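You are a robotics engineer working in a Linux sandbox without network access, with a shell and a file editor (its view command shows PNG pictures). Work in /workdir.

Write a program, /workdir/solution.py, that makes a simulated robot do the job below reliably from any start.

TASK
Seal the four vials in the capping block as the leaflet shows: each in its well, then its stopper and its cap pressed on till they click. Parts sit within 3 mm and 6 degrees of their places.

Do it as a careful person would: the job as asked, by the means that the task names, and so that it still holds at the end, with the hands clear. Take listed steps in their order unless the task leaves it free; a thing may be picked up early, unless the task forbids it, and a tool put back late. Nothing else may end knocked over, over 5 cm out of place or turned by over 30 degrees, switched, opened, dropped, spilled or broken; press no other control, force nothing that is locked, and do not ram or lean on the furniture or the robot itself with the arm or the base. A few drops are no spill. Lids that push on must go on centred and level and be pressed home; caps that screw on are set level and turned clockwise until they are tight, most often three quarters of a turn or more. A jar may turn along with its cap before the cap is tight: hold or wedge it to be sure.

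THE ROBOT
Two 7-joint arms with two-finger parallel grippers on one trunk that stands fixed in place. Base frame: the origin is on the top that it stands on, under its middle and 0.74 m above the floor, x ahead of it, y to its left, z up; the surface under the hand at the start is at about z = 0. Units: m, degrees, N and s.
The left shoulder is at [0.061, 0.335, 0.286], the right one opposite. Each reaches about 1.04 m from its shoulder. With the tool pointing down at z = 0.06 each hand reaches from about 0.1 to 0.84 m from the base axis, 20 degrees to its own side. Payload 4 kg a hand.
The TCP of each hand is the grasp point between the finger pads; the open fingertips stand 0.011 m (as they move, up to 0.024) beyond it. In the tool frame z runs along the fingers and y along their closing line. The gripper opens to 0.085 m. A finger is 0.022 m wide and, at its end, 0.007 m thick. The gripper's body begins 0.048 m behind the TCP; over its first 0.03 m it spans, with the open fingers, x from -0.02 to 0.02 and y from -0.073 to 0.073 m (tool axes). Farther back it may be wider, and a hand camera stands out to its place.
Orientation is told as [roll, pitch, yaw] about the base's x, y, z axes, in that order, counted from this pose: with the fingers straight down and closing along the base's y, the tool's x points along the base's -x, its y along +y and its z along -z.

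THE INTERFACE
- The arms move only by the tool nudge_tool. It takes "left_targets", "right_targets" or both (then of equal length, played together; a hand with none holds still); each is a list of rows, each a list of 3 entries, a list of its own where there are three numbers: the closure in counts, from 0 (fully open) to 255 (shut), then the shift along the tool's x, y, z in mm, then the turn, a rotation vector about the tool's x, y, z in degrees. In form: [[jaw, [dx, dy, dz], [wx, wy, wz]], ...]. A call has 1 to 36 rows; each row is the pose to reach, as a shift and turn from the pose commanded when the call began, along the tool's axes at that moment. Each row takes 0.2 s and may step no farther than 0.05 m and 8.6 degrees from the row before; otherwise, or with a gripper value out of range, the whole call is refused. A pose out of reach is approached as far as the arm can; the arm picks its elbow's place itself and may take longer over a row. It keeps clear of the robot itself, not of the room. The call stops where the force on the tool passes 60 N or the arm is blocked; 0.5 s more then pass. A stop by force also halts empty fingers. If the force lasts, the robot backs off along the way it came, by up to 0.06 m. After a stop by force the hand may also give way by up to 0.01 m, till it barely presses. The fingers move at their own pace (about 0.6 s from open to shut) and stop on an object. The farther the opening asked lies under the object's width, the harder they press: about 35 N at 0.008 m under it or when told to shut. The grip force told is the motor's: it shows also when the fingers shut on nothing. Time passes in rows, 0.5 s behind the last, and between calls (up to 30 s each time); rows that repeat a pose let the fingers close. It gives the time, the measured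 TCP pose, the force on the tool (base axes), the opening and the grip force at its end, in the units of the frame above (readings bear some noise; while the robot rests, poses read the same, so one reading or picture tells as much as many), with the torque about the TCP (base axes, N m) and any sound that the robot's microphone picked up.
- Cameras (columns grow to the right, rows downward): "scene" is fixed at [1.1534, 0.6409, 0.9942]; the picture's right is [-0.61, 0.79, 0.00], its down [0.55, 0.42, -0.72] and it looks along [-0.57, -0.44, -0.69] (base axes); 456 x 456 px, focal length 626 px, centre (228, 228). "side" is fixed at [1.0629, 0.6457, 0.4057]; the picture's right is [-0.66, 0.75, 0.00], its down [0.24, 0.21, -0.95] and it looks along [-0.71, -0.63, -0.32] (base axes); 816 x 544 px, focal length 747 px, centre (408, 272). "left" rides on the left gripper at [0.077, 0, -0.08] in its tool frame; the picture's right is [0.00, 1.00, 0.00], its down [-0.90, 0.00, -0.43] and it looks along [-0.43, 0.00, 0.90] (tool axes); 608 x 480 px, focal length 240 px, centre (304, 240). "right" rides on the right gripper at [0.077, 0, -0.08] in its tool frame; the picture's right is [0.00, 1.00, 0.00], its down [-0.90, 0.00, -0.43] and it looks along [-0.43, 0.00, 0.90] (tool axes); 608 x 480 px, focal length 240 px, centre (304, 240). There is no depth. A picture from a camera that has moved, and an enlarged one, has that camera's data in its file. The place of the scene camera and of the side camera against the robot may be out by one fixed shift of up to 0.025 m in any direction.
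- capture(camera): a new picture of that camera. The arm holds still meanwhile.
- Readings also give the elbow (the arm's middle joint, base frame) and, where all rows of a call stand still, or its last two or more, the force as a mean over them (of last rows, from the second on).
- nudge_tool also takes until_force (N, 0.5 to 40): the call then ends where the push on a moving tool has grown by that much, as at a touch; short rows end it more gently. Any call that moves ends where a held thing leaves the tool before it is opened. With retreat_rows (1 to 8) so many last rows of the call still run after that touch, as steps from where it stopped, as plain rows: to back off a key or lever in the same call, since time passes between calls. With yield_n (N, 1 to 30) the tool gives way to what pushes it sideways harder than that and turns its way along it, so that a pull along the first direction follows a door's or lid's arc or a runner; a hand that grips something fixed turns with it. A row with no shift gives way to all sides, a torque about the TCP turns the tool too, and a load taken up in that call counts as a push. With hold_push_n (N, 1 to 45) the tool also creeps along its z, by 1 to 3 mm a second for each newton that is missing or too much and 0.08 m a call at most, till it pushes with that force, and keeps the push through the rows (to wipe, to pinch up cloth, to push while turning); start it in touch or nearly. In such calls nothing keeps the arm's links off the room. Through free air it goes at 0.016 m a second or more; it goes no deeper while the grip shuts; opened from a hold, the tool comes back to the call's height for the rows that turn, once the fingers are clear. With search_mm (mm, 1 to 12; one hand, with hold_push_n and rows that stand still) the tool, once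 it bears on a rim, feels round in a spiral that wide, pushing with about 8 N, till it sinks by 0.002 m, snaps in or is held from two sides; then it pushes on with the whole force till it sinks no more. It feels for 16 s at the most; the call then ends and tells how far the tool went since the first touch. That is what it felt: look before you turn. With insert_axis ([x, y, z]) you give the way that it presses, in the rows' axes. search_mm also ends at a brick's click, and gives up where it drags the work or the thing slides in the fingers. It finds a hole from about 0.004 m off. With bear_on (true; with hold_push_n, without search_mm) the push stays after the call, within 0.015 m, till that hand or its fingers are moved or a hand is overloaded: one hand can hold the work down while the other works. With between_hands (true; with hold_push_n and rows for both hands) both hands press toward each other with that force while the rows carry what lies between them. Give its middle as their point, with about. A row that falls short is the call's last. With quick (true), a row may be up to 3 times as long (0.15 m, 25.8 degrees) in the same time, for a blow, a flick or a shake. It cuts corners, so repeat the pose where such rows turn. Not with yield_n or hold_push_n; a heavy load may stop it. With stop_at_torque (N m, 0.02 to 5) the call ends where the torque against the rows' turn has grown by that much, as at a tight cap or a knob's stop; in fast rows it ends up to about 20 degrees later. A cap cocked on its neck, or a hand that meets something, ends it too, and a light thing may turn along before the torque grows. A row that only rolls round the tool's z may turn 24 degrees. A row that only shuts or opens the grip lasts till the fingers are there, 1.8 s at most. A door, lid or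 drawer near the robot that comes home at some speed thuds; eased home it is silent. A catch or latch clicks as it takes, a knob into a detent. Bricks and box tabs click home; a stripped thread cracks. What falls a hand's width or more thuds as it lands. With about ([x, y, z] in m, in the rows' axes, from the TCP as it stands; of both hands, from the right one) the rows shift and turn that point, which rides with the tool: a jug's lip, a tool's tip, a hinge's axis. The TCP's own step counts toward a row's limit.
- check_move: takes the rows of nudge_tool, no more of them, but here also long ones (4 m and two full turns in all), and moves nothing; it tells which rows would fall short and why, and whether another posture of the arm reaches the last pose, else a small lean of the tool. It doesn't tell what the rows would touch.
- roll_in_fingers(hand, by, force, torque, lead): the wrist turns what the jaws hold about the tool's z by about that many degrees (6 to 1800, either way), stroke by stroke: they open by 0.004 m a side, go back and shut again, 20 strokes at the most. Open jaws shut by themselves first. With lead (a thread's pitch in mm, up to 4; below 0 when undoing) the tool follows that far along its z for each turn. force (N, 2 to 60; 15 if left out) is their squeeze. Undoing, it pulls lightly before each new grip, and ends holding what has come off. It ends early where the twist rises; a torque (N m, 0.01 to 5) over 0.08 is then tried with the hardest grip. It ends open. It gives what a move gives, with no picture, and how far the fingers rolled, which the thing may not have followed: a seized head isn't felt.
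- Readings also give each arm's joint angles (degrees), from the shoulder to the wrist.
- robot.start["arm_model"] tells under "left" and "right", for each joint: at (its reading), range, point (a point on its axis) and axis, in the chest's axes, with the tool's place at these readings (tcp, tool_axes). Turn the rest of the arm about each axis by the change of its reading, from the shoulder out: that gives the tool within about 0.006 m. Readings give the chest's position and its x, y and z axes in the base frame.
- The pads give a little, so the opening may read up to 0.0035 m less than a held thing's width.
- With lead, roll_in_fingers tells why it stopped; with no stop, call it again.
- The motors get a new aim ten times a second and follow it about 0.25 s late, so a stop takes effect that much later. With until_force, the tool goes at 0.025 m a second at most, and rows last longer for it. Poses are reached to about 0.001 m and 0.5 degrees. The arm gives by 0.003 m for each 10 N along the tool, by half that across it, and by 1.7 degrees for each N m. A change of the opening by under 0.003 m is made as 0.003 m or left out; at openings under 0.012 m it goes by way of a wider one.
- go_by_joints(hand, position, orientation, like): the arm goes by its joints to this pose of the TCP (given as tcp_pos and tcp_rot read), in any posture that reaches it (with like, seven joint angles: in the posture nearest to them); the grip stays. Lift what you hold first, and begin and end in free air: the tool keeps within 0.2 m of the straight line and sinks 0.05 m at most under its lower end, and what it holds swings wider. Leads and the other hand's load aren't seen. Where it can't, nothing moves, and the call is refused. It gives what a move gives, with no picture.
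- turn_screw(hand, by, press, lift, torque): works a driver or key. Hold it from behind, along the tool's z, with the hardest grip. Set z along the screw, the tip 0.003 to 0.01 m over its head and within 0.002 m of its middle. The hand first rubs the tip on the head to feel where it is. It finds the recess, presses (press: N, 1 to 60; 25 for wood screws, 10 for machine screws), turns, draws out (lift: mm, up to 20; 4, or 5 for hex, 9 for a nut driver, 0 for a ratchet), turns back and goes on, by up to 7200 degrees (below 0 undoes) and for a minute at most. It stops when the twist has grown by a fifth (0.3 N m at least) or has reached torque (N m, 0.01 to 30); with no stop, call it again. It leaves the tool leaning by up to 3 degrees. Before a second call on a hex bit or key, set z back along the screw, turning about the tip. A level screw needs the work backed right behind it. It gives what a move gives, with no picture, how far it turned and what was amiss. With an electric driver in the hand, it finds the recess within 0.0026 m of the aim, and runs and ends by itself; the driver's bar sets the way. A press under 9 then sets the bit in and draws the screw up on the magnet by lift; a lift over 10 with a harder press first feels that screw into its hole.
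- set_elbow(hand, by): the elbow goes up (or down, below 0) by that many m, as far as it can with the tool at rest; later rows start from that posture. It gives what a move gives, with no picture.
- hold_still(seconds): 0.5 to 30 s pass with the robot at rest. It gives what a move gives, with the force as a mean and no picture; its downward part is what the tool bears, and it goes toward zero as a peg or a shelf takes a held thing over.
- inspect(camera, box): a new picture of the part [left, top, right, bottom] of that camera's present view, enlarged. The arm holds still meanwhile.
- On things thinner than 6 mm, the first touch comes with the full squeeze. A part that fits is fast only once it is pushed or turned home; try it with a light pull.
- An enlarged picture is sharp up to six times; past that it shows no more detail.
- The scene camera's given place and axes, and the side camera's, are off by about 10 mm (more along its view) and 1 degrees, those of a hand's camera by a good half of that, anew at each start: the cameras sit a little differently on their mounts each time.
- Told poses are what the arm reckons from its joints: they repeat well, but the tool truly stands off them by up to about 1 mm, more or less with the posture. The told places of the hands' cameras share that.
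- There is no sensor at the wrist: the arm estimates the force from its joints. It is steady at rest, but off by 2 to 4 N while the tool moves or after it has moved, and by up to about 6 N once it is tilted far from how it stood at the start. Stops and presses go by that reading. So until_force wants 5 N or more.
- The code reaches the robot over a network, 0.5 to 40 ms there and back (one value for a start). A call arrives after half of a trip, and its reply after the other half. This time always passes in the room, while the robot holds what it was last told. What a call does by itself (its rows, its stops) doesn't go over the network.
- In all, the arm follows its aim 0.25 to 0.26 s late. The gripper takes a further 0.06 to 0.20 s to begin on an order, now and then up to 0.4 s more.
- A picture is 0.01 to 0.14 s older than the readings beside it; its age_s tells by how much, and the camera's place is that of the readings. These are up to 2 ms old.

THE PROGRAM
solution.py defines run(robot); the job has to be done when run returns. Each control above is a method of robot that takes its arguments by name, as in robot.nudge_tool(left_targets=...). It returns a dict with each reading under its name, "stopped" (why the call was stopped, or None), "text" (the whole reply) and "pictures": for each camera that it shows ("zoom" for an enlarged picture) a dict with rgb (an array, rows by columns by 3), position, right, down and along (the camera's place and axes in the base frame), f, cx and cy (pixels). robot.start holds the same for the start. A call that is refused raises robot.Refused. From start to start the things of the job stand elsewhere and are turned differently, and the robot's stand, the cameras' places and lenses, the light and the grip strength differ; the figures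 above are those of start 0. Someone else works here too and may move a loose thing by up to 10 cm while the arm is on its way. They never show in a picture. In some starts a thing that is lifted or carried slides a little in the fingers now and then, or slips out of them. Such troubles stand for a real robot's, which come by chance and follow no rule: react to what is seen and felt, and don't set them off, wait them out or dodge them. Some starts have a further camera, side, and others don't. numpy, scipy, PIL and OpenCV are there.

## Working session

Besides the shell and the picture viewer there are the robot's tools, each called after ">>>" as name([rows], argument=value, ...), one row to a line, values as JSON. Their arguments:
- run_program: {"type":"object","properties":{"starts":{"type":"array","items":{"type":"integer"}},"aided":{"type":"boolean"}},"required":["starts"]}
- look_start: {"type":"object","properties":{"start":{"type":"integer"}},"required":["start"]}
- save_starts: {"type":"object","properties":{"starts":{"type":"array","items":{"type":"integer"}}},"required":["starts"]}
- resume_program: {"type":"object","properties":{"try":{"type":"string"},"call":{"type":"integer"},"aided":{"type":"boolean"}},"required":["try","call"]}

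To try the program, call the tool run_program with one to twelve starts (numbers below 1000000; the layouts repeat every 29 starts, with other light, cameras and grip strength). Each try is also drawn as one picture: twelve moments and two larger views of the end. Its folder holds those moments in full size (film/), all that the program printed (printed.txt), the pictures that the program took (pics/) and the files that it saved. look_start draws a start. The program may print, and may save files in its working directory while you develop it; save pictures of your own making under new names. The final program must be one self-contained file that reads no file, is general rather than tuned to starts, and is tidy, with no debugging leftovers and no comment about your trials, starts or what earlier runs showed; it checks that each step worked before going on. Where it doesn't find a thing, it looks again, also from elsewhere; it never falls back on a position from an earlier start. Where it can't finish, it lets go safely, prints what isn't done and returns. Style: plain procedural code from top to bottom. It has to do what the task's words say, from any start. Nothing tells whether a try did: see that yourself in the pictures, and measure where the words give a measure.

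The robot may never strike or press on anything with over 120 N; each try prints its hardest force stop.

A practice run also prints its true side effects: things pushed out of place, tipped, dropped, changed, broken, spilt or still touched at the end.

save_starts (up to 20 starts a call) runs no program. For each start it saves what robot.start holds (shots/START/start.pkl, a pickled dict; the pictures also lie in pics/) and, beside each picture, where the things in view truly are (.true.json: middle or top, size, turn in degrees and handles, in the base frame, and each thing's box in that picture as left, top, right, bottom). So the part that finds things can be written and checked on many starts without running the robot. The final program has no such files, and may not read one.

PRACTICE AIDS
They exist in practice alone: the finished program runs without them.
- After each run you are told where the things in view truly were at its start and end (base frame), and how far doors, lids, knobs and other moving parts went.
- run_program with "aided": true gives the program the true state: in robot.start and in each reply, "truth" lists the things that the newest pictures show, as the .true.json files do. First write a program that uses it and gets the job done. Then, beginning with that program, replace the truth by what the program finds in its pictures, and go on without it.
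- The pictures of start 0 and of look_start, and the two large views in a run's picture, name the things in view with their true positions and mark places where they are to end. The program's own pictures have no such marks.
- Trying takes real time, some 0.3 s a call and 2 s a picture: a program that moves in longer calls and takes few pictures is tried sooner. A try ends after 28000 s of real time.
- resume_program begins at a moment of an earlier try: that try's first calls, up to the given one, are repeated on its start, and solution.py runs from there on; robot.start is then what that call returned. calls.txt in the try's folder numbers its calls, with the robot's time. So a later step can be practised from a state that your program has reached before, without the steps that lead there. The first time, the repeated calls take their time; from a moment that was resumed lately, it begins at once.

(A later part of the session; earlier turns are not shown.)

View /workdir/runs/016_start2/film.png

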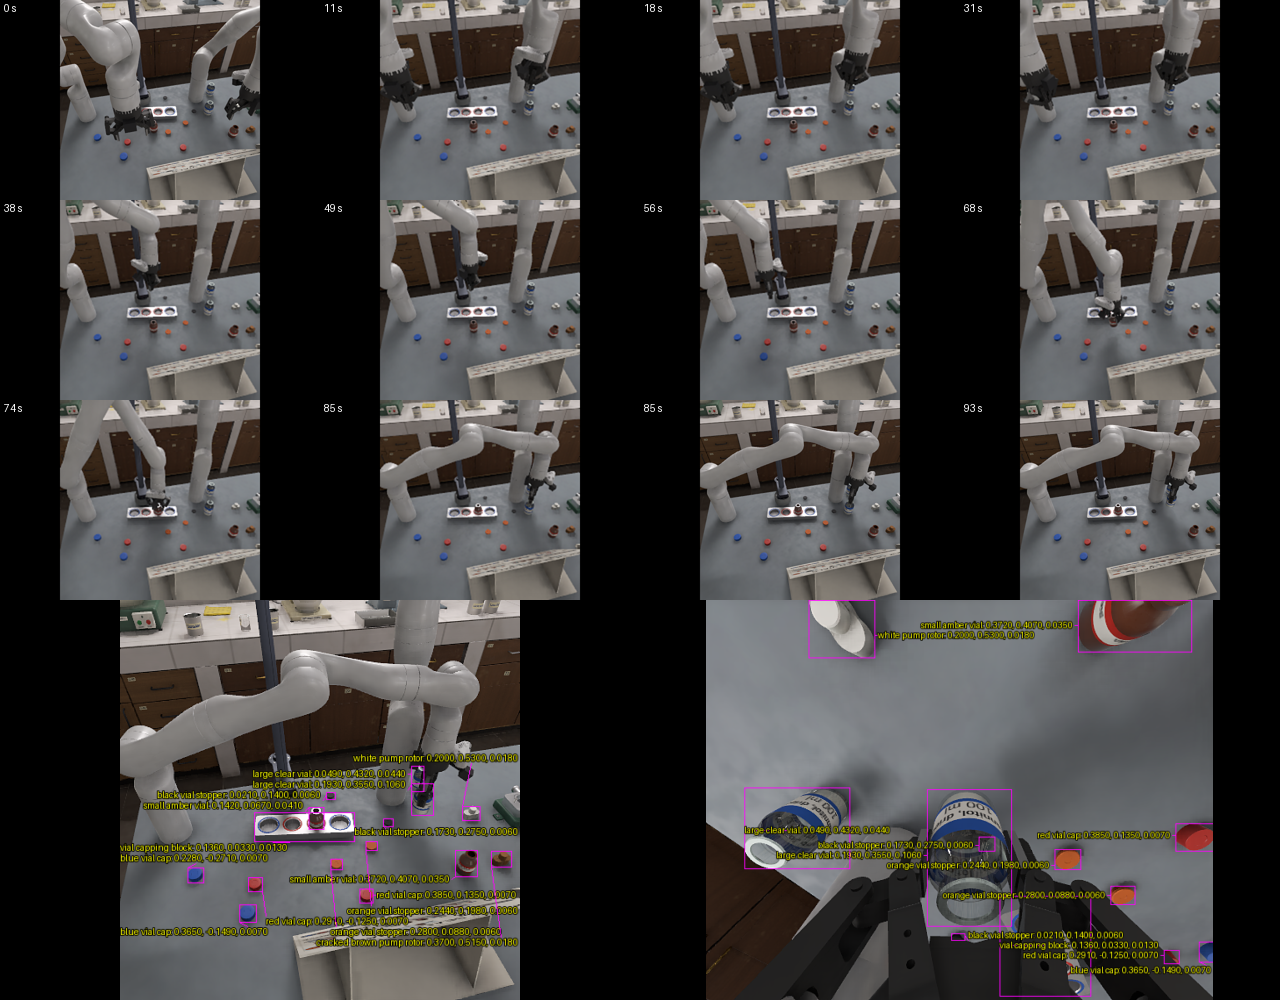

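```bash
cd /workdir && ls -la . src runs && cat src/a_head.py src/b_plan.py
```

```text
.:
total 140
drwxr-xr-x  8 agent agent  4096 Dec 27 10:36 .
drwxr-xr-x 22 root  root   4096 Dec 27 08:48 ..
-rw-r--r--  1 agent agent   605 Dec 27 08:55 camvar.py
-rw-r--r--  1 agent agent  1373 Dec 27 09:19 dev.py
-rw-r--r--  1 agent agent  1181 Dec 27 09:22 exp1.py
-rw-r--r--  1 agent agent  1174 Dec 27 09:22 geo0.py
-rw-r--r--  1 agent agent   987 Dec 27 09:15 kin0.py
-rw-r--r--  1 agent agent   726 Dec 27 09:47 lay.py
-rwxr-xr-x  1 agent agent    82 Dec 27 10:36 lg.sh
-rw-r--r--  1 agent agent  2470 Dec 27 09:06 lib0.py
-rw-r--r--  1 agent agent   538 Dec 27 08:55 mont.py
-rw-r--r--  1 agent agent   430 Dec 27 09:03 mrun.py
drwxr-xr-x  2 agent agent  4096 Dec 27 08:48 pics
drwxr-xr-x 19 agent agent  4096 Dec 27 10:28 runs
drwxr-xr-x 34 agent agent  4096 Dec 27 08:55 shots
-rw-r--r--  1 agent agent 32051 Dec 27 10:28 solution.py
drwxr-xr-x  2 agent agent  4096 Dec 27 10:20 src
drwxr-xr-x  3 agent agent  4096 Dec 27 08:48 start0
-rw-r--r--  1 agent agent   800 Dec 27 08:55 summ.py
-rw-r--r--  1 agent agent  1796 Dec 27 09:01 t1.py
-rw-r--r--  1 agent agent   678 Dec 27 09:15 t2.py
-rw-r--r--  1 agent agent  1041 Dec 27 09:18 t3.py
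-rw-r--r--  1 agent agent  1153 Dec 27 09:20 t4.py
-rw-r--r--  1 agent agent   293 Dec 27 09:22 t5.py
-rw-r--r--  1 agent agent  2142 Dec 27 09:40 t6.py
-rw-r--r--  1 agent agent  1840 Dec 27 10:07 t7.py
-rw-r--r--  1 agent agent  1141 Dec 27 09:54 t8.py
drwxr-xr-x  2 agent agent  4096 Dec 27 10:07 v

runs:
total 76
drwxr-xr-x 19 agent agent 4096 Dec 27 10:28 .
drwxr-xr-x  8 agent agent 4096 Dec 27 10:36 ..
drwxr-xr-x  3 agent agent 4096 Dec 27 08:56 003_start22
drwxr-xr-x  4 agent agent 4096 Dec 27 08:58 004_start0
drwxr-xr-x  4 agent agent 4096 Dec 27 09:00 005_start0
drwxr-xr-x  4 agent agent 4096 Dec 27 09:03 006_start0
drwxr-xr-x  4 agent agent 4096 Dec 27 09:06 007_start0
drwxr-xr-x  4 agent agent 4096 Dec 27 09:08 008_start0
drwxr-xr-x  4 agent agent 4096 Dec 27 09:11 009_start0
drwxr-xr-x  4 agent agent 4096 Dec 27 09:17 010_start0
drwxr-xr-x  4 agent agent 4096 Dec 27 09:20 011_start0
drwxr-xr-x  4 agent agent 4096 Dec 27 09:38 012_start5
drwxr-xr-x  4 agent agent 4096 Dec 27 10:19 013_start26
drwxr-xr-x  4 agent agent 4096 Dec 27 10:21 014_start0
drwxr-xr-x  4 agent agent 4096 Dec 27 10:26 015_start26
drwxr-xr-x  4 agent agent 4096 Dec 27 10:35 016_start1
drwxr-xr-x  4 agent agent 4096 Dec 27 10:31 016_start2
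drwxr-xr-x  4 agent agent 4096 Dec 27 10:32 016_start20
drwxr-xr-x  4 agent agent 4096 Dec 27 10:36 016_start28

src:
total 52
drwxr-xr-x 2 agent agent  4096 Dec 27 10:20 .
drwxr-xr-x 8 agent agent  4096 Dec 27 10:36 ..
-rw-r--r-- 1 agent agent  1823 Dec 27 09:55 a_head.py
-rw-r--r-- 1 agent agent 15939 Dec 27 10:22 b_plan.py
-rw-r--r-- 1 agent agent  5279 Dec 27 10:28 c_move.py
-rw-r--r-- 1 agent agent  9010 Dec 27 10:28 z_aided.py
-rw-r--r-- 1 agent agent   545 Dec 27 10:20 z_wall.py
"""Seal four vials in the capping block: first the vials, then the stoppers, then the caps."""
import itertools

import cv2
import numpy as np
from scipy import ndimage
from scipy.optimize import least_squares
from scipy.spatial import ConvexHull
from scipy.spatial.transform import Rotation

# ---------------------------------------------------------------- the job (metres, degrees, newtons)

PARTS = {
    'clear vial': dict(role='vial', ring='blue', radius=0.0245, height=0.088, hold=0.060),
    'amber vial': dict(role='vial', ring='red', radius=0.0210, height=0.070, hold=0.052),
    'orange stopper': dict(role='stopper', ring='blue', radius=0.0155, height=0.012, hold=0.0060),
    'black stopper': dict(role='stopper', ring='red', radius=0.0135, height=0.012, hold=0.0060),
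    'blue cap': dict(role='cap', ring='blue', radius=0.0180, height=0.014, hold=0.0035),
    'red cap': dict(role='cap', ring='red', radius=0.0160, height=0.014, hold=0.0035),
}
ROLES = ('vial', 'stopper', 'cap')
WELLS = ((-0.102, 'blue'), (-0.034, 'red'), (0.034, 'red'), (0.102, 'blue'))
RINGS = {'blue': (0.0272, 0.0312), 'red': (0.0237, 0.0277)}
MOUTH_Z = {'blue': 0.094, 'red': 0.076}
BLOCK_HALF = np.array([0.14, 0.038])
BLOCK_TOP, WELL_FLOOR = 0.026, 0.006

# ---------------------------------------------------------------- the robot

HANDS = ('left', 'right')
SIDE = {'left': -1, 'right': 1}
BASE = {'left': np.array([0.06, 0.33]), 'right': np.array([0.06, -0.33])}
SHOULDER_Z, UPPER_ARM, FOREARM, WRIST_TO_TCP = 0.2858, 0.4208, 0.3143, 0.3095
JOINT_LOW = np.array([-165, -6, 14, -80, -100, -166])
JOINT_HIGH = np.array([165, 110, 142, 80, 110, 166])
TOOL_DOWN = np.diag([-1.0, 1.0, -1.0])
UP = np.array([0.0, 0.0, 1.0])
HIGH_Z = 0.35
TILTS = (0, 12, -12, 24, -24, 33, -33)
LOOK_OFFSET = np.array([0.010, 0.0, 0.080])

state = {}


# ---------------------------------------------------------------- kinematics
# A pose is [x, y, z, yaw, tilt]. The tilt is about the closing line, so the pads stay upright.

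def turn_z(degrees):
    a = np.radians(np.asarray(degrees, float))
    c, s, o = np.cos(a), np.sin(a), np.zeros_like(a)
    return np.stack([c, -s, o, s, c, o, o, o, o + 1], -1).reshape(a.shape + (3, 3))


def turn_y(degrees):
    a = np.radians(np.asarray(degrees, float))
    c, s, o = np.cos(a), np.sin(a), np.zeros_like(a)
    return np.stack([c, o, s, o, o + 1, o, -s, o, c], -1).reshape(a.shape + (3, 3))


def axes_of(pose):
    return turn_z(pose[..., 3]) @ turn_y(pose[..., 4]) @ TOOL_DOWN


def wrap(degrees):
    return (degrees + 180) % 360 - 180


def raised(pose, by):
    return pose + np.array([0, 0, by, 0, 0])


def posture(hand, pose):
    """Joints (all but the upper arm's twist), elbow and wrist of the arm with its elbow straight up."""
    axes = axes_of(pose)
    shoulder = np.r_[BASE[hand], SHOULDER_Z]
    wrist = pose[..., :3] - WRIST_TO_TCP * axes[..., 2]
    d = wrist - shoulder
    swing = np.degrees(np.arctan2(d[..., 1], d[..., 0]))
    out, span = np.hypot(d[..., 0], d[..., 1]), np.linalg.norm(d, axis=-1)
    bend = np.degrees(np.arccos(np.clip(
        (span ** 2 - UPPER_ARM ** 2 - FOREARM ** 2) / (2 * UPPER_ARM * FOREARM), -1, 1)))
    lean = np.degrees(np.arctan2(out, d[..., 2]) - np.arccos(np.clip(
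        (span ** 2 + UPPER_ARM ** 2 - FOREARM ** 2) / (2 * UPPER_ARM * span), -1, 1)))
    m = turn_y(-lean - bend) @ turn_z(-swing) @ axes @ turn_z(180)
    sign = np.where(m[..., 0, 2] < 0, -1, 1)
    twist = np.degrees(np.arctan2(sign * m[..., 1, 2], sign * m[..., 0, 2]))
    pitch = sign * np.degrees(np.arccos(np.clip(m[..., 2, 2], -1, 1)))
    roll = np.degrees(np.arctan2(sign * m[..., 2, 1], -sign * m[..., 2, 0]))
    elbow = shoulder + UPPER_ARM * (turn_z(swing) @ turn_y(lean))[..., 2]
    return np.stack([swing, lean, bend, twist, pitch, roll], -1), elbow, wrist


def to_polar(hand, pose):
    """[swing, wrist's distance from the base, TCP's height, yaw counted from the arm, tilt]"""
    d = posture(hand, pose)[2][:2] - BASE[hand]
    swing = np.degrees(np.arctan2(d[1], d[0]))
    return np.array([swing, np.hypot(*d), pose[2], wrap(pose[3] - swing - 180), pose[4]])


def from_polar(hand, polar):
    swing, out, z, yaw, tilt = np.moveaxis(np.asarray(polar, float), -1, 0)
    yaw = yaw + swing + 180
    back = WRIST_TO_TCP * np.sin(np.radians(tilt))
    x = BASE[hand][0] + out * np.cos(np.radians(swing)) - back * np.cos(np.radians(yaw))
    y = BASE[hand][1] + out * np.sin(np.radians(swing)) - back * np.sin(np.radians(yaw))
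    return np.stack([x, y, z, yaw, tilt], -1)


def parking(hand):
    return from_polar(hand, [-50 * SIDE[hand], 0.28, 0.44, 0, 0])


def other(hand):
    return 'left' if hand == 'right' else 'right'


def fingertip(opening):
    """How far the fingertips stand beyond the TCP."""
    return np.sqrt(0.057 ** 2 - (opening / 2 - 0.0059) ** 2) - 0.0327


# ---------------------------------------------------------------- clearance

def hand_balls(opening):
    """The gripper, its camera and the wrist as balls [x, y, z, radius] in the tool's frame."""
    half, tip = 500 * opening, 1000 * fingertip(opening)
    finger = [(6, half + 4, tip - 5, 5), (-6, half + 4, tip - 5, 5), (4, half + 7, tip - 18, 8),
              (-4, half + 7, tip - 18, 8), (0, half + 8, tip - 34, 12), (0, half + 14, tip - 52, 17),
              (0, half / 2 + 33, -48, 17), (0, 52, -68, 17), (0, 25, -72, 22)]
    body = [(0, 0, z, 40) for z in (-90, -125, -160, -200, -240)] + [(0, 0, -280, 48), (0, 0, -310, 54)]
    camera = [(83, 0, -98, 18), (58, 0, -105, 16), (-38, 0, -92, 18), (-38, 0, -112, 18),
              (60, -25, -155, 22), (60, 0, -155, 22), (60, 25, -155, 22)]
    return np.array(finger + [(x, -y, z, r) for x, y, z, r in finger] + body + camera) / 1000


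def arm_balls(hand, poses, opening):
    """Centres and radii of balls that cover the hand, and of those that cover the arm's two long links."""
    balls = hand_balls(opening)
    gripper = poses[:, None, :3] + np.einsum('nij,kj->nki', axes_of(poses), balls[:, :3])
    _, elbow, wrist = posture(hand, poses)
    shoulder = np.r_[BASE[hand], SHOULDER_Z]
    links = [shoulder + t * (elbow - shoulder) for t in np.linspace(0, 1, 6)]
    links += [elbow + t * (wrist - elbow) for t in (0.2, 0.4, 0.6, 0.8)]
    return gripper, balls[:, 3], np.stack(links, 1), np.array([0.06] + [0.052] * 4 + [0.065] + [0.05] * 4)


def gap_to_post(points, centre, radius, top):
    aside = np.hypot(points[..., 0] - centre[0], points[..., 1] - centre[1]) - radius
    above = points[..., 2] - top
    return np.hypot(np.maximum(aside, 0), np.maximum(above, 0)) + np.minimum(np.maximum(aside, above), 0)


def gap_to_box(points, centre, half):
    d = np.abs(points - centre) - half
    return np.linalg.norm(np.maximum(d, 0), axis=-1) + np.minimum(d.max(-1), 0)


def gap_to_rod(points, a, b, radius):
    t = np.clip((points - a) @ (b - a) / ((b - a) @ (b - a)), 0, 1)
    return np.linalg.norm(points - a - t[..., None] * (b - a), axis=-1) - radius


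def gap_to_mast(points):
    return np.minimum.reduce([gap_to_post(points, (0, 0), 0.05, 0.05),
                              gap_to_box(points, np.array([-0.023, 0, 0.078]), np.array([0.091, 0.03, 0.025])),
                              gap_to_rod(points, 0.1 * UP, np.array([-0.12, 0, 0.8]), 0.022)])


def gap_to_base(points, hand):
    return np.minimum.reduce([gap_to_post(points, BASE[hand], 0.046, 0.2),
                              gap_to_rod(points, np.r_[BASE[hand], 0.22], np.r_[BASE[hand], SHOULDER_Z], 0.055),
                              gap_to_box(points, np.r_[BASE[hand] - [0.03, 0], 0.04], np.array([0.024, 0.022, 0.055]))])


def gap_to_arm(points, hand, pose):
    _, elbow, wrist = posture(hand, pose)
    shoulder, axes = np.r_[BASE[hand], SHOULDER_Z], axes_of(pose)
    return np.minimum.reduce([
        gap_to_base(points, hand), gap_to_rod(points, shoulder, elbow, 0.056), gap_to_rod(points, elbow, wrist, 0.06),
        gap_to_rod(points, wrist, pose[:3] - 0.04 * axes[:, 2], 0.068),
        gap_to_rod(points, pose[:3] + axes @ [0.06, 0, -0.16], pose[:3] + axes @ [0.07, 0, -0.1], 0.05)])


def gap_to_block(points):
    x, y, yaw = state['block']
    return gap_to_box((points - [x, y, 0]) @ turn_z(yaw), np.zeros(3), np.r_[BLOCK_HALF, BLOCK_TOP])


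def well_place(index):
    x, y, yaw = state['block']
    return np.array([x, y]) + WELLS[index][0] * turn_z(yaw)[:2, 0]


def posts(skip=None):
    """What stands on the bench and in the wells, as (centre, radius, top), but for what stands at skip."""
    found = [(p['at'], PARTS[p['kind']]['radius'], PARTS[p['kind']]['height']) for p in state['parts']]
    for index, (_, ring) in enumerate(WELLS):
        if state['done'][index]:
            found.append((well_place(index), RINGS[ring][0] - 0.0027, MOUTH_Z[ring] - 0.014))
            found.append((well_place(index), 0.018, MOUTH_Z[ring] + 0.008))
    return [p for p in found if skip is None or np.hypot(*(p[0] - skip)) > 0.012]


def outside_work_area(points):
    """How far points lie outside the outline of everything that belongs to the job."""
    edges = state['area']
    return (points[..., :2] @ edges[:, :2].T + edges[:, 2]).max(-1)


def survey_poses(hand, poses, opening, skip=None, load=None, idle=None):
    """For each pose: spare joint range, room to the robot, room to things, reach into unknown ground."""
    joints = posture(hand, poses)[0]
    spare = np.minimum(joints - JOINT_LOW, JOINT_HIGH - joints).min(-1)
    points, radii, links, link_radii = arm_balls(hand, poses, opening)
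    if load is not None:
        part = PARTS[load['kind']]
        foot = poses[:, :3] + axes_of(poses) @ load['foot']
        heights = np.linspace(0.005, part['height'] - 0.005, 4)
        points = np.concatenate([points, foot[:, None] + heights[:, None] * UP], 1)
        radii = np.r_[radii, [part['radius']] * 4]
    idle = state['pose'][other(hand)] if idle is None else idle
    everything, all_radii = np.concatenate([points, links], 1), np.r_[radii, link_radii]
    body = np.minimum(gap_to_mast(everything), gap_to_arm(everything, other(hand), idle)) - all_radii
    own = gap_to_base(points, hand) - radii
    body = np.minimum(body.min(1), own.min(1))
    things, unknown = np.full(len(poses), 1.0), np.zeros(len(poses))
    if state['block'] is not None:
        gaps = [gap_to_block(points)] + [gap_to_post(points, *p) for p in posts(skip)]
        things = (np.minimum.reduce(gaps) - radii).min(1)
        # Beyond the work area anything may stand, such as a leaflet that leans back from it.
        beyond = 0.87 * (outside_work_area(points) - 0.04) - 0.5 * points[..., 2]
        unknown = np.maximum(np.minimum(beyond, 0.28 - points[..., 2]) + radii, 0).max(1)
    return spare, body, things, unknown


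def risk(spare, body, things, unknown, least=0.003):
    """A cost for poses that grows as their margins shrink, and is infinite where one is used up."""
    cost = (np.maximum(1 - spare / 8, 0) + 4 * np.maximum(1 - body / 0.04, 0) ** 2
            + 5 * np.maximum(1 - things / (least + 0.013), 0) ** 2 + 30 * unknown)
    return np.where((spare < 0) | (body < 0.008) | (things < least), np.inf, cost)


# ---------------------------------------------------------------- routes

def line(a, b, count):
    return a + np.linspace(0, 1, count)[:, None] * (b - a)


def route_shape(hand, start, goal, height, near, far, timing):
    """Up, round the base at a distance between near and far, and down; timing says when the hand turns."""
    a, b = to_polar(hand, start), to_polar(hand, goal)
    s = np.linspace(0, 1, 21)
    middle = line(a, b, len(s))
    share = min(abs(b[0] - a[0]), 175) / 180
    chord = a[1] * b[1] * np.sinc(share) / (a[1] * s * np.sinc(s * share) + b[1] * (1 - s) * np.sinc((1 - s) * share))
    middle[:, 1], middle[:, 2] = np.clip(chord, near, far), np.maximum(middle[:, 2], height)
    middle[:, 3:] = a[3:] + np.clip((s - timing[0]) / (timing[1] - timing[0]), 0, 1)[:, None] * (b - a)[3:]
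    over_a, over_b = np.r_[a[:2], middle[0, 2], a[3:]], np.r_[b[:2], middle[-1, 2], b[3:]]
    polar = np.concatenate([line(a, over_a, 4), line(over_a, middle[0], 6)[1:-1], middle,
                            line(middle[-1], over_b, 6)[1:-1], line(over_b, b, 4)])
    in_reach = SHOULDER_Z + np.sqrt(np.maximum(0.726 ** 2 - polar[:, 1] ** 2, 0))
    polar[1:-1, 2] = np.minimum(polar[:, 2], in_reach - WRIST_TO_TCP * np.cos(np.radians(polar[:, 4])))[1:-1]
    return from_polar(hand, polar)


def routes(hand, start, goal, opening, load=None, idle=None):
    """Clear routes between two poses, the best first, as (cost, poses)."""
    heights = (0.15, 0.19, 0.25, HIGH_Z + (0.03 if load else 0))
    bounds = ((0.24, 1), (0.30, 1), (0.37, 1), (0.24, 0.26), (0.3, 0.36), (0.20, 0.21))
    timings = ((0, 1), (0.55, 1), (0, 0.45))
    ends = survey_poses(hand, np.array([start, goal]), opening, load=load, idle=idle)
    found = []
    for height, (near, far), timing in itertools.product(heights, bounds, timings):
        poses = route_shape(hand, start, goal, height, near, far, timing)
        steps = np.abs(np.diff(posture(hand, poses)[0], axis=0))
        if steps.max() > 45:
            continue
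        spare, body, things, unknown = survey_poses(hand, poses, opening, load=load, idle=idle)
        # A route is not blamed for the tightness of its own ends.
        danger = risk(spare - min(ends[0].min() - 1, 0), body - min(ends[1].min() - 0.012, 0),
                      things - min(ends[2].min() - 0.013, 0), np.maximum(unknown - ends[3].max(), 0) * 4, 0.01).max()
        if np.isfinite(danger):
            cost = danger + steps.max(1).sum() / 300 + height * (4 if load else 1)
            found.append((cost, poses))
            if danger < 0.25 and len(found) >= 3:
                break
    return sorted(found, key=lambda r: r[0])


# ---------------------------------------------------------------- grasps

def foot_in_hand(kind, tilt):
    """Where the middle of a part's foot lies in the tool's frame when it is held as planned."""
    part, t = PARTS[kind], np.radians(tilt)
    down = np.array([-np.sin(t), 0, np.cos(t)])
    if part['role'] == 'vial':
        return part['hold'] * down
    aside = 0.008 * np.sin(t)
    above = max(part['hold'], 0.0025 + (0.011 - abs(aside)) * abs(np.sin(t)))
    return np.array([-aside, 0, fingertip(2 * part['radius'])]) + above * down


def pose_with(point, offset, yaw, tilt):
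    """The pose that brings a point given in the tool's frame to a point in the room."""
    angles = np.stack(np.broadcast_arrays(0.0, 0.0, 0.0, yaw, tilt), -1)
    angles[..., :3] = point - axes_of(angles) @ offset
    return angles


def stations(kind, at, rest, top, yaw, tilt):
    """The poses for taking or setting down a part that rests at a height: look, above and down."""
    part = PARTS[kind]
    down = pose_with(np.r_[at, rest], foot_in_hand(kind, tilt), yaw, tilt)
    lift = max(top - rest, 0) + 0.012 if top < rest + part['height'] - 0.001 else top + 0.034 - down[..., 2].max()
    look = pose_with(np.r_[at, top], LOOK_OFFSET, yaw, tilt)
    look[..., 2] = np.maximum(look[..., 2], down[..., 2] + lift + 0.005)
    return look, raised(down, lift), down


def approaches(hand, kind, at, rest, top, tilt, opening):
    """The cost of each yaw for working at a place, as (cost, yaw), the best first."""
    yaws = np.arange(-180, 180, 7.5)
    look, above, down = stations(kind, at, rest, top, yaws, tilt)
    poses = np.concatenate([look, above, (above + down) / 2, down])
    cost = risk(*survey_poses(hand, poses, opening, skip=at, idle=parking(other(hand)))).reshape(4, -1).max(0)
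    joints = posture(hand, poses)[0].reshape(4, len(yaws), 6)
    cost += (np.abs(joints[..., 3]).max(0) / 70) ** 2 + np.ptp(joints, axis=0).max(-1) / 60
    cost[np.ptp(joints, axis=0).max(-1) > 70] = np.inf
    return [(cost[k], yaws[k]) for k in np.argsort(cost) if np.isfinite(cost[k])]


def seat_of(kind):
    """The height of a part's foot in its place, and of the rim that it has to enter."""
    part = PARTS[kind]
    if part['role'] == 'vial':
        return WELL_FLOOR, BLOCK_TOP
    mouth = MOUTH_Z[part['ring']]
    return (mouth - 0.007, mouth) if part['role'] == 'stopper' else (mouth - 0.006, mouth + 0.004)


def open_for(kind, margin):
    return 2 * (PARTS[kind]['radius'] + margin)


def transfers(kind, source, target, seat, hands=HANDS):
    """Ways to take a part from the bench and set it down at a target, the best first."""
    found = []
    for tilt, hand in itertools.product(TILTS, hands):
        leaning = (tilt / 24) ** 2 + abs(tilt) / 30
        if found and leaning > min(t['cost'] for t in found) - 0.3:
            break
        takes = approaches(hand, kind, source, 0, PARTS[kind]['height'], tilt, open_for(kind, 0.008))
        puts = takes and approaches(hand, kind, target, *seat, tilt, open_for(kind, 0.005))
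        if not puts:
            continue
        rolls = [posture(hand, stations(kind, at, 0, 0.03, np.array([y for _, y in ways]), tilt)[0])[0][:, 5]
                 for at, ways in ((source, takes), (target, puts))]
        now = posture(hand, state['pose'][hand])[0][5]
        cost = (np.array(takes)[:, :1] + np.array(puts)[:, 0] + leaning
                + (np.abs(rolls[0] - now)[:, None] + np.abs(rolls[0][:, None] - rolls[1])) / 400
                + 0.5 * (hand != state['active']))
        for _ in range(6):
            i, j = np.unravel_index(cost.argmin(), cost.shape)
            if np.isfinite(cost[i, j]):
                found.append(dict(cost=cost[i, j], hand=hand, tilt=tilt, take=takes[i][1], put=puts[j][1]))
                cost[np.ix_(np.abs(rolls[0] - rolls[0][i]) < 25, np.abs(rolls[1] - rolls[1][j]) < 25)] = np.inf
    return sorted(found, key=lambda t: t['cost'])
```

```bash
cd /workdir && cat src/c_move.py src/z_aided.py
```

```text
# ---------------------------------------------------------------- moving

def tool(hand):
    """The measured place and axes of a hand's TCP."""
    reading = state['reading']
    turn = Rotation.from_euler('xyz', reading[hand + '_tcp_rot'], degrees=True).as_matrix()
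    return np.array(reading[hand + '_tcp_pos']), turn @ TOOL_DOWN


def width(hand):
    return state['reading'][hand + '_grip_width']


def adopt_measured_pose(hand):
    place, axes = tool(hand)
    upright = axes @ TOOL_DOWN
    yaw = np.degrees(np.arctan2(-upright[0, 1], upright[1, 1]))
    tilt = np.degrees(np.arctan2(-upright[2, 0], upright[2, 2]))
    state['aim'][hand], state['pose'][hand] = (place, axes), np.r_[place, yaw, tilt]


def miss(hand, pose):
    """By how many metres and degrees a hand is off a pose."""
    place, axes = tool(hand)
    return np.linalg.norm(place - pose[:3]), np.degrees(Rotation.from_matrix(axes.T @ axes_of(pose)).magnitude())


def rows_for(hand, poses):
    place, axes = state['aim'][hand]
    jaw = int(round(255 * (1 - state['opening'][hand] / 0.085)))
    shifts = 1000 * (poses[:, :3] - place) @ axes
    turns = Rotation.from_matrix(axes.T @ axes_of(poses)).as_rotvec(degrees=True)
    for k in range(1, len(turns)):
        if np.linalg.norm(turns[k] - turns[k - 1]) > 180:
            turns[k] *= 1 - 360 / np.linalg.norm(turns[k])
    return [[jaw, shift.tolist(), turn.tolist()] for shift, turn in zip(shifts, turns)]


def paced(hand, poses, step=0.04):
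    """A path cut into rows that are short enough for the tool and for each joint."""
    poses = poses.copy()
    poses[:, 3] = np.unwrap(poses[:, 3], period=360)
    d = np.diff(poses, axis=0)
    effort = np.maximum.reduce([np.linalg.norm(d[:, :3], axis=1) / step, np.hypot(d[:, 3], d[:, 4]) / 8,
                                np.abs(wrap(np.diff(posture(hand, poses)[0], axis=0))).max(1) / 10])
    total = np.r_[0, np.cumsum(effort + 1e-9)]
    marks = np.linspace(0, total[-1], int(np.ceil(total[-1])) + 1)[1:]
    return np.stack([np.interp(marks, total, column) for column in poses.T], 1)


def send(robot, hand, poses, **options):
    """One call through the poses. Tells whether it ran to its end."""
    reply = robot.nudge_tool(**{hand + '_targets': rows_for(hand, poses)}, **options)
    state['reading'] = reply
    goal, goal_axes = poses[-1], axes_of(poses[-1])
    place, axes = tool(hand)
    off, turned = miss(hand, goal)
    whole = not reply['stopped'] and off < 0.008 and turned < 3
    log('send', hand, goal, len(poses), options, reply)
    if whole:
        # Rows count from the commanded pose, which is not told: keep its estimate near what is measured.
        trust = 0 if options else 0.4
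        turn = Rotation.from_rotvec(trust * Rotation.from_matrix(axes @ goal_axes.T).as_rotvec()).as_matrix()
        state['aim'][hand], state['pose'][hand] = (goal[:3] + trust * (place - goal[:3]), turn @ goal_axes), goal
    elif options and turned < 3:
        state['aim'][hand], state['pose'][hand] = (place, goal_axes), np.r_[place, goal[3:]]
    else:
        adopt_measured_pose(hand)
    return whole


def follow(robot, hand, poses, step=0.04, **options):
    rows = paced(hand, poses, step)
    return all(send(robot, hand, part, **options) for part in np.array_split(rows, int(np.ceil(len(rows) / 21))))


def shift_to(robot, hand, pose, step=0.04, **options):
    start = state['pose'][hand].copy()
    start[3] = pose[3] + wrap(start[3] - pose[3])
    return follow(robot, hand, line(start, pose, 8), step, **options)


def set_fingers(robot, hand, opening):
    state['opening'][hand] = opening
    send(robot, hand, state['pose'][hand][None])


def controller_accepts(robot, hand, poses):
    rows = paced(hand, poses)
    rows = rows[np.unique(np.linspace(0, len(rows) - 1, 30).round().astype(int))]
    text = robot.check_move(**{hand + '_targets': rows_for(hand, rows)})['text']
    log('check', hand, text)
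    return 'fall short' not in text


def keep_elbow_up(robot, hand):
    planned = posture(hand, state['pose'][hand])[1]
    if np.linalg.norm(planned - state['reading'][hand + '_elbow']) > 0.09:
        state['reading'] = robot.set_elbow(hand=hand, by=0.2)
        log('elbow', hand, planned, state['reading'])


def travel(robot, hand, goal, opening=None, onward=()):
    """Go to a pose by the best clear route on which the onward poses stay in reach. Tells whether it arrived."""
    for _ in range(3):
        if opening is not None:
            state['opening'][hand] = opening
        room = max(state['opening'][hand], width(hand))
        ways = routes(hand, state['pose'][hand], goal, room, state['load'][hand])[:4]
        way = next((w for _, w in ways if controller_accepts(robot, hand, np.array([*w, *onward]))), None)
        if way is None:
            return False
        arrived = follow(robot, hand, way)
        keep_elbow_up(robot, hand)
        if arrived:
            return True
    return False


def take_turn(robot, hand):
    """Park the other arm, so that this one has the bench to itself."""
    idle = other(hand)
    if miss(idle, parking(idle))[0] > 0.02 and not travel(robot, idle, parking(idle), 0):
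        raise RuntimeError('the %s arm found no way to its parking place' % idle)
    state['active'] = hand


import pickle
NAME={'large clear vial':'clear vial','small amber vial':'amber vial','orange vial stopper':'orange stopper','black vial stopper':'black stopper','blue vial cap':'blue cap','red vial cap':'red cap'}
REC=[]; LINES=[]
_print=print
def print(*a): LINES.append(' '.join(map(str,a)))
np.set_printoptions(precision=4,suppress=True,linewidth=200)
def log(kind,hand,*a):
    if kind=='send':
        pose,n,opt,r=a; p,ax=tool(hand)
        q=posture(hand,pose)
        LINES.append('%6.1f %s n%d %s -> %s err %s %s F%s w%.4f g%.0f elb%.3f q%s %s %s %s'%(r['time_s'],hand[0],n,opt or '',pose.round(3),((p-pose[:3])*1000).round(1),(Rotation.from_matrix(ax@axes_of(pose).T).as_rotvec(degrees=True)).round(1),r[hand+'_contact_force'],r[hand+'_grip_width'],r[hand+'_gripper_force'],np.linalg.norm(q[1]-r[hand+'_elbow']),np.round(r[hand+'_joint angles']).astype(int),r['stopped'] or '',r.get('heard') or '','OUT' if 'out of reach' in r['text'] else ''))
    elif kind=='check':
        if 'fall short' in a[0]: print('   check',a[0][:200])
    elif kind=='elbow': print('   elbow',a[0],a[1][hand+'_elbow'],a[1][hand+'_joint angles'],a[1]['time_s'],miss(hand,state['pose'][hand]))
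def shot(robot,hand,tag,**kw):
    r=robot.capture(camera=hand)
    REC.append(dict(tag=tag,hand=hand,tool=tool(hand),width=width(hand),truth=r.get('truth'),pos=r['pictures'][hand]['position'],poses=dict(state['pose']),done=list(state['done']),**kw))
    return r.get('truth',[])
def nearest(T,kind,at):
    c=[t for t in T if NAME.get(t['name'])==kind]
    return min(c,key=lambda t:np.hypot(*(np.array(t['centre'][:2])-at))) if c else None
def upd_block(T):
    for t in T:
        if 'block' in t['name']:
            b=np.array([*t['centre'][:2],t['yaw']])
            if state['block'] is not None and np.abs(b-state['block'])[:2].max()>0.0003: print('   block moved',state['block'],b)
            state['block']=b
def run(robot):
    try: job(robot)
    except RuntimeError as e: print('GAVE UP',e)
    finally:
        pickle.dump(REC,open('rec.pkl','wb')); open('log.txt','w').write('\n'.join(LINES))
        _print('\n'.join(l[:200] for l in LINES if l.startswith(('LOST','MISSED','GAVE','no ','ALL','   MOVED'))))
def job(robot):
    state.update(reading=robot.start,aim={},pose={},opening={h:0.085 for h in HANDS},load={h:None for h in HANDS},block=None,parts=[],done=[0]*4,active=None)
    for h in HANDS: adopt_measured_pose(h)
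    seen={}
    for h in HANDS:
        state['opening'][h]=0
        shift_to(robot,h,np.r_[state['pose'][h][:2],HIGH_Z,state['pose'][h][3:]])
    order=sorted(HANDS,key=lambda h:SIDE[h]*state['pose'][h][1])
    for h in order[::-1]:
        s=np.sign(to_polar(h,state['pose'][h])[3])
        goal=from_polar(h,[22*SIDE[h],0.31,HIGH_Z,150*s,0])
        if not travel(robot,h,goal): print('no way to survey',h)
    for h in HANDS:
        s=np.sign(to_polar(h,state['pose'][h])[3])
        for rel in np.arange(150,-151,-60)*s:
            shift_to(robot,h,from_polar(h,[22*SIDE[h],0.31,HIGH_Z,rel,0]))
            T=shot(robot,h,'survey'); upd_block(T)
            for t in T:
                if t['name'] in NAME: seen[(NAME[t['name']],tuple(np.round(t['centre'][:2],2)))]=t
    for k,t in seen.items():
        if not any(np.hypot(*(p['at']-t['centre'][:2]))<0.01 for p in state['parts']): state['parts'].append(dict(kind=k[0],at=np.array(t['centre'][:2])))
    print(len(state['parts']),'parts',state['block'])
    block=state['block']
    cor=[block[:2]+turn_z(block[2])[:2,:2]@(BLOCK_HALF*[a,b]) for a in(-1,1) for b in(-1,1)]
    state['area']=ConvexHull([p['at'] for p in state['parts']]+cor+[[0,0]]).equations
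    calibrated=set()
    for li,role in enumerate(ROLES):
        tries=0
        while min(state['done'])==li:
            tries+=1
            if tries>9: return
            c=[]
            for p in state['parts']:
                if PARTS[p['kind']]['role']!=role: continue
                for w,(o,ring) in enumerate(WELLS):
                    if ring==PARTS[p['kind']]['ring'] and state['done'][w]==li:
                        c+=[dict(t,part=p,well=w) for t in transfers(p['kind'],p['at'],well_place(w),seat_of(p['kind']))]
            if not c: print('no plan'); return
            c.sort(key=lambda t:t['cost'])
            for t in c[:30]:
                p=t['part']; k=p['kind']; h=t['hand']; w=t['well']; part=PARTS[k]
                a=stations(k,p['at'],0,part['height'],t['take'],t['tilt']); b=stations(k,well_place(w),*seat_of(k),t['put'],t['tilt'])
                keep=state['parts']; state['parts']=[q for q in keep if q is not p]
                r2=routes(h,a[1],b[0],0.05,load=dict(kind=k,foot=foot_in_hand(k,t['tilt'])),idle=parking(other(h)))
                state['parts']=keep
                if not r2: continue
                print('PLAN',k,p['at'],w,h,t['tilt'],t['take'],t['put'],round(t['cost'],1))
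                take_turn(robot,h)
                if h not in calibrated:
                    calibrated.add(h)
                    pol=to_polar(h,np.r_[state['block'][:2],0.21,0,0]); pol[1]=np.clip(pol[1],0.28,0.6)
                    s=1 if to_polar(h,state['pose'][h])[3]>0 else -1
                    for rel in (135*s,45*s,-45*s,-135*s):
                        pol[3]=rel
                        if travel(robot,h,from_polar(h,pol),0): shot(robot,h,'calib')
                if travel(robot,h,a[0],open_for(k,0.008),a[1:]): break
            else: print('no route'); return
            for _ in range(3):
                tr=nearest(shot(robot,h,'pick',kind=k),k,p['at'])
                moved=np.hypot(*(p['at']-tr['centre'][:2])); p['at']=np.array(tr['centre'][:2])
                a=stations(k,p['at'],0,part['height'],t['take'],t['tilt'])
                if moved<0.005: break
                print('   MOVED',moved); travel(robot,h,a[0])
            shift_to(robot,h,a[1]); shift_to(robot,h,a[2],0.012)
            set_fingers(robot,h,2*part['radius']-0.008)
            if abs(width(h)-2*part['radius'])>0.004:
                set_fingers(robot,h,open_for(k,0.008)); shift_to(robot,h,raised(a[0],0.05))
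                tr=nearest([x for x in shot(robot,h,'missed',kind=k) if x['foot_top_z'][0]<0.004],k,p['at']); print('MISSED',p['at'],tr); p['at']=np.array(tr['centre'][:2]); continue
            pl,ax=tool(h); foot=(np.r_[p['at'],0]-pl)@ax; foot[1]=0
            print('   foot',foot*1000,foot_in_hand(k,t['tilt'])*1000)
            state['parts']=[q for q in state['parts'] if q is not p]; state['load'][h]=dict(kind=k,foot=foot)
            def inhand(T):
                pl,ax=tool(h); tr=nearest(T,k,pl[:2])
                if tr: print('   in hand',((np.array(tr['centre'])-part['height']/2*UP-pl)@ax-foot).round(4)*1000,'tilt',tr['tilt'])
                return tr
            inhand(shot(robot,h,'held',kind=k))
            shift_to(robot,h,a[1],0.02)
            inhand(shot(robot,h,'lifted',kind=k))
            if abs(width(h)-2*part['radius'])<0.004 and not travel(robot,h,b[0],None,b[1:]): print('no carry'); return
            T=shot(robot,h,'place',kind=k,well=w); upd_block(T); tr=inhand(T)
            if abs(width(h)-2*part['radius'])>0.004: 
                state['load'][h]=None; T=shot(robot,h,'lost',kind=k)+robot.capture(camera='scene').get('truth',[])
                c=[x for x in T if NAME.get(x['name'])==k and not any(np.hypot(*(q['at']-x['centre'][:2]))<0.01 for q in state['parts']) and not any(np.hypot(*(well_place(j)-x['centre'][:2]))<0.004 for j in range(4))]
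                print('LOST',c)
                if not c or c[0]['tilt']>5: return
                state['parts'].append(dict(kind=k,at=np.array(c[0]['centre'][:2]))); continue
            at=well_place(w)
            rest,top=seat_of(k)
            down=pose_with(np.r_[at,rest],foot,t['put'],t['tilt'])
            shift_to(robot,h,raised(down,top-rest+0.006))
            inhand(shot(robot,h,'above',kind=k,well=w))
            shift_to(robot,h,raised(down,-0.002),0.004,until_force=6)
            pl,ax=tool(h); print('   foot z',((pl+ax@foot)[2]-rest)*1000)
            set_fingers(robot,h,open_for(k,0.005)); state['load'][h]=None; state['done'][w]+=1
            shift_to(robot,h,raised(down,0.035 if li else 0.07),0.02)
            tr=nearest(shot(robot,h,'released',kind=k,well=w),k,at); print('   released',(np.array(tr['centre'][:2])-well_place(w))*1000,tr['foot_top_z'],tr['tilt'])
            if li:
                set_fingers(robot,h,0)
                ztop=rest+part['height']
                tip=np.array([-0.011*np.sign(t['tilt']),0,fingertip(0)])
                pr=pose_with(np.r_[at,ztop],tip,t['put'],t['tilt'])
                shift_to(robot,h,raised(pr,0.004))
                shift_to(robot,h,raised(pr,-0.03),0.003,until_force=28)
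                shift_to(robot,h,raised(pr,0.04),0.02)
                tr=nearest(shot(robot,h,'pressed',kind=k,well=w),k,at); print('   pressed',(np.array(tr['centre'][:2])-well_place(w))*1000,tr['foot_top_z'],tr['tilt'])
    travel(robot,h,parking(h)); print('ALL DONE')
```

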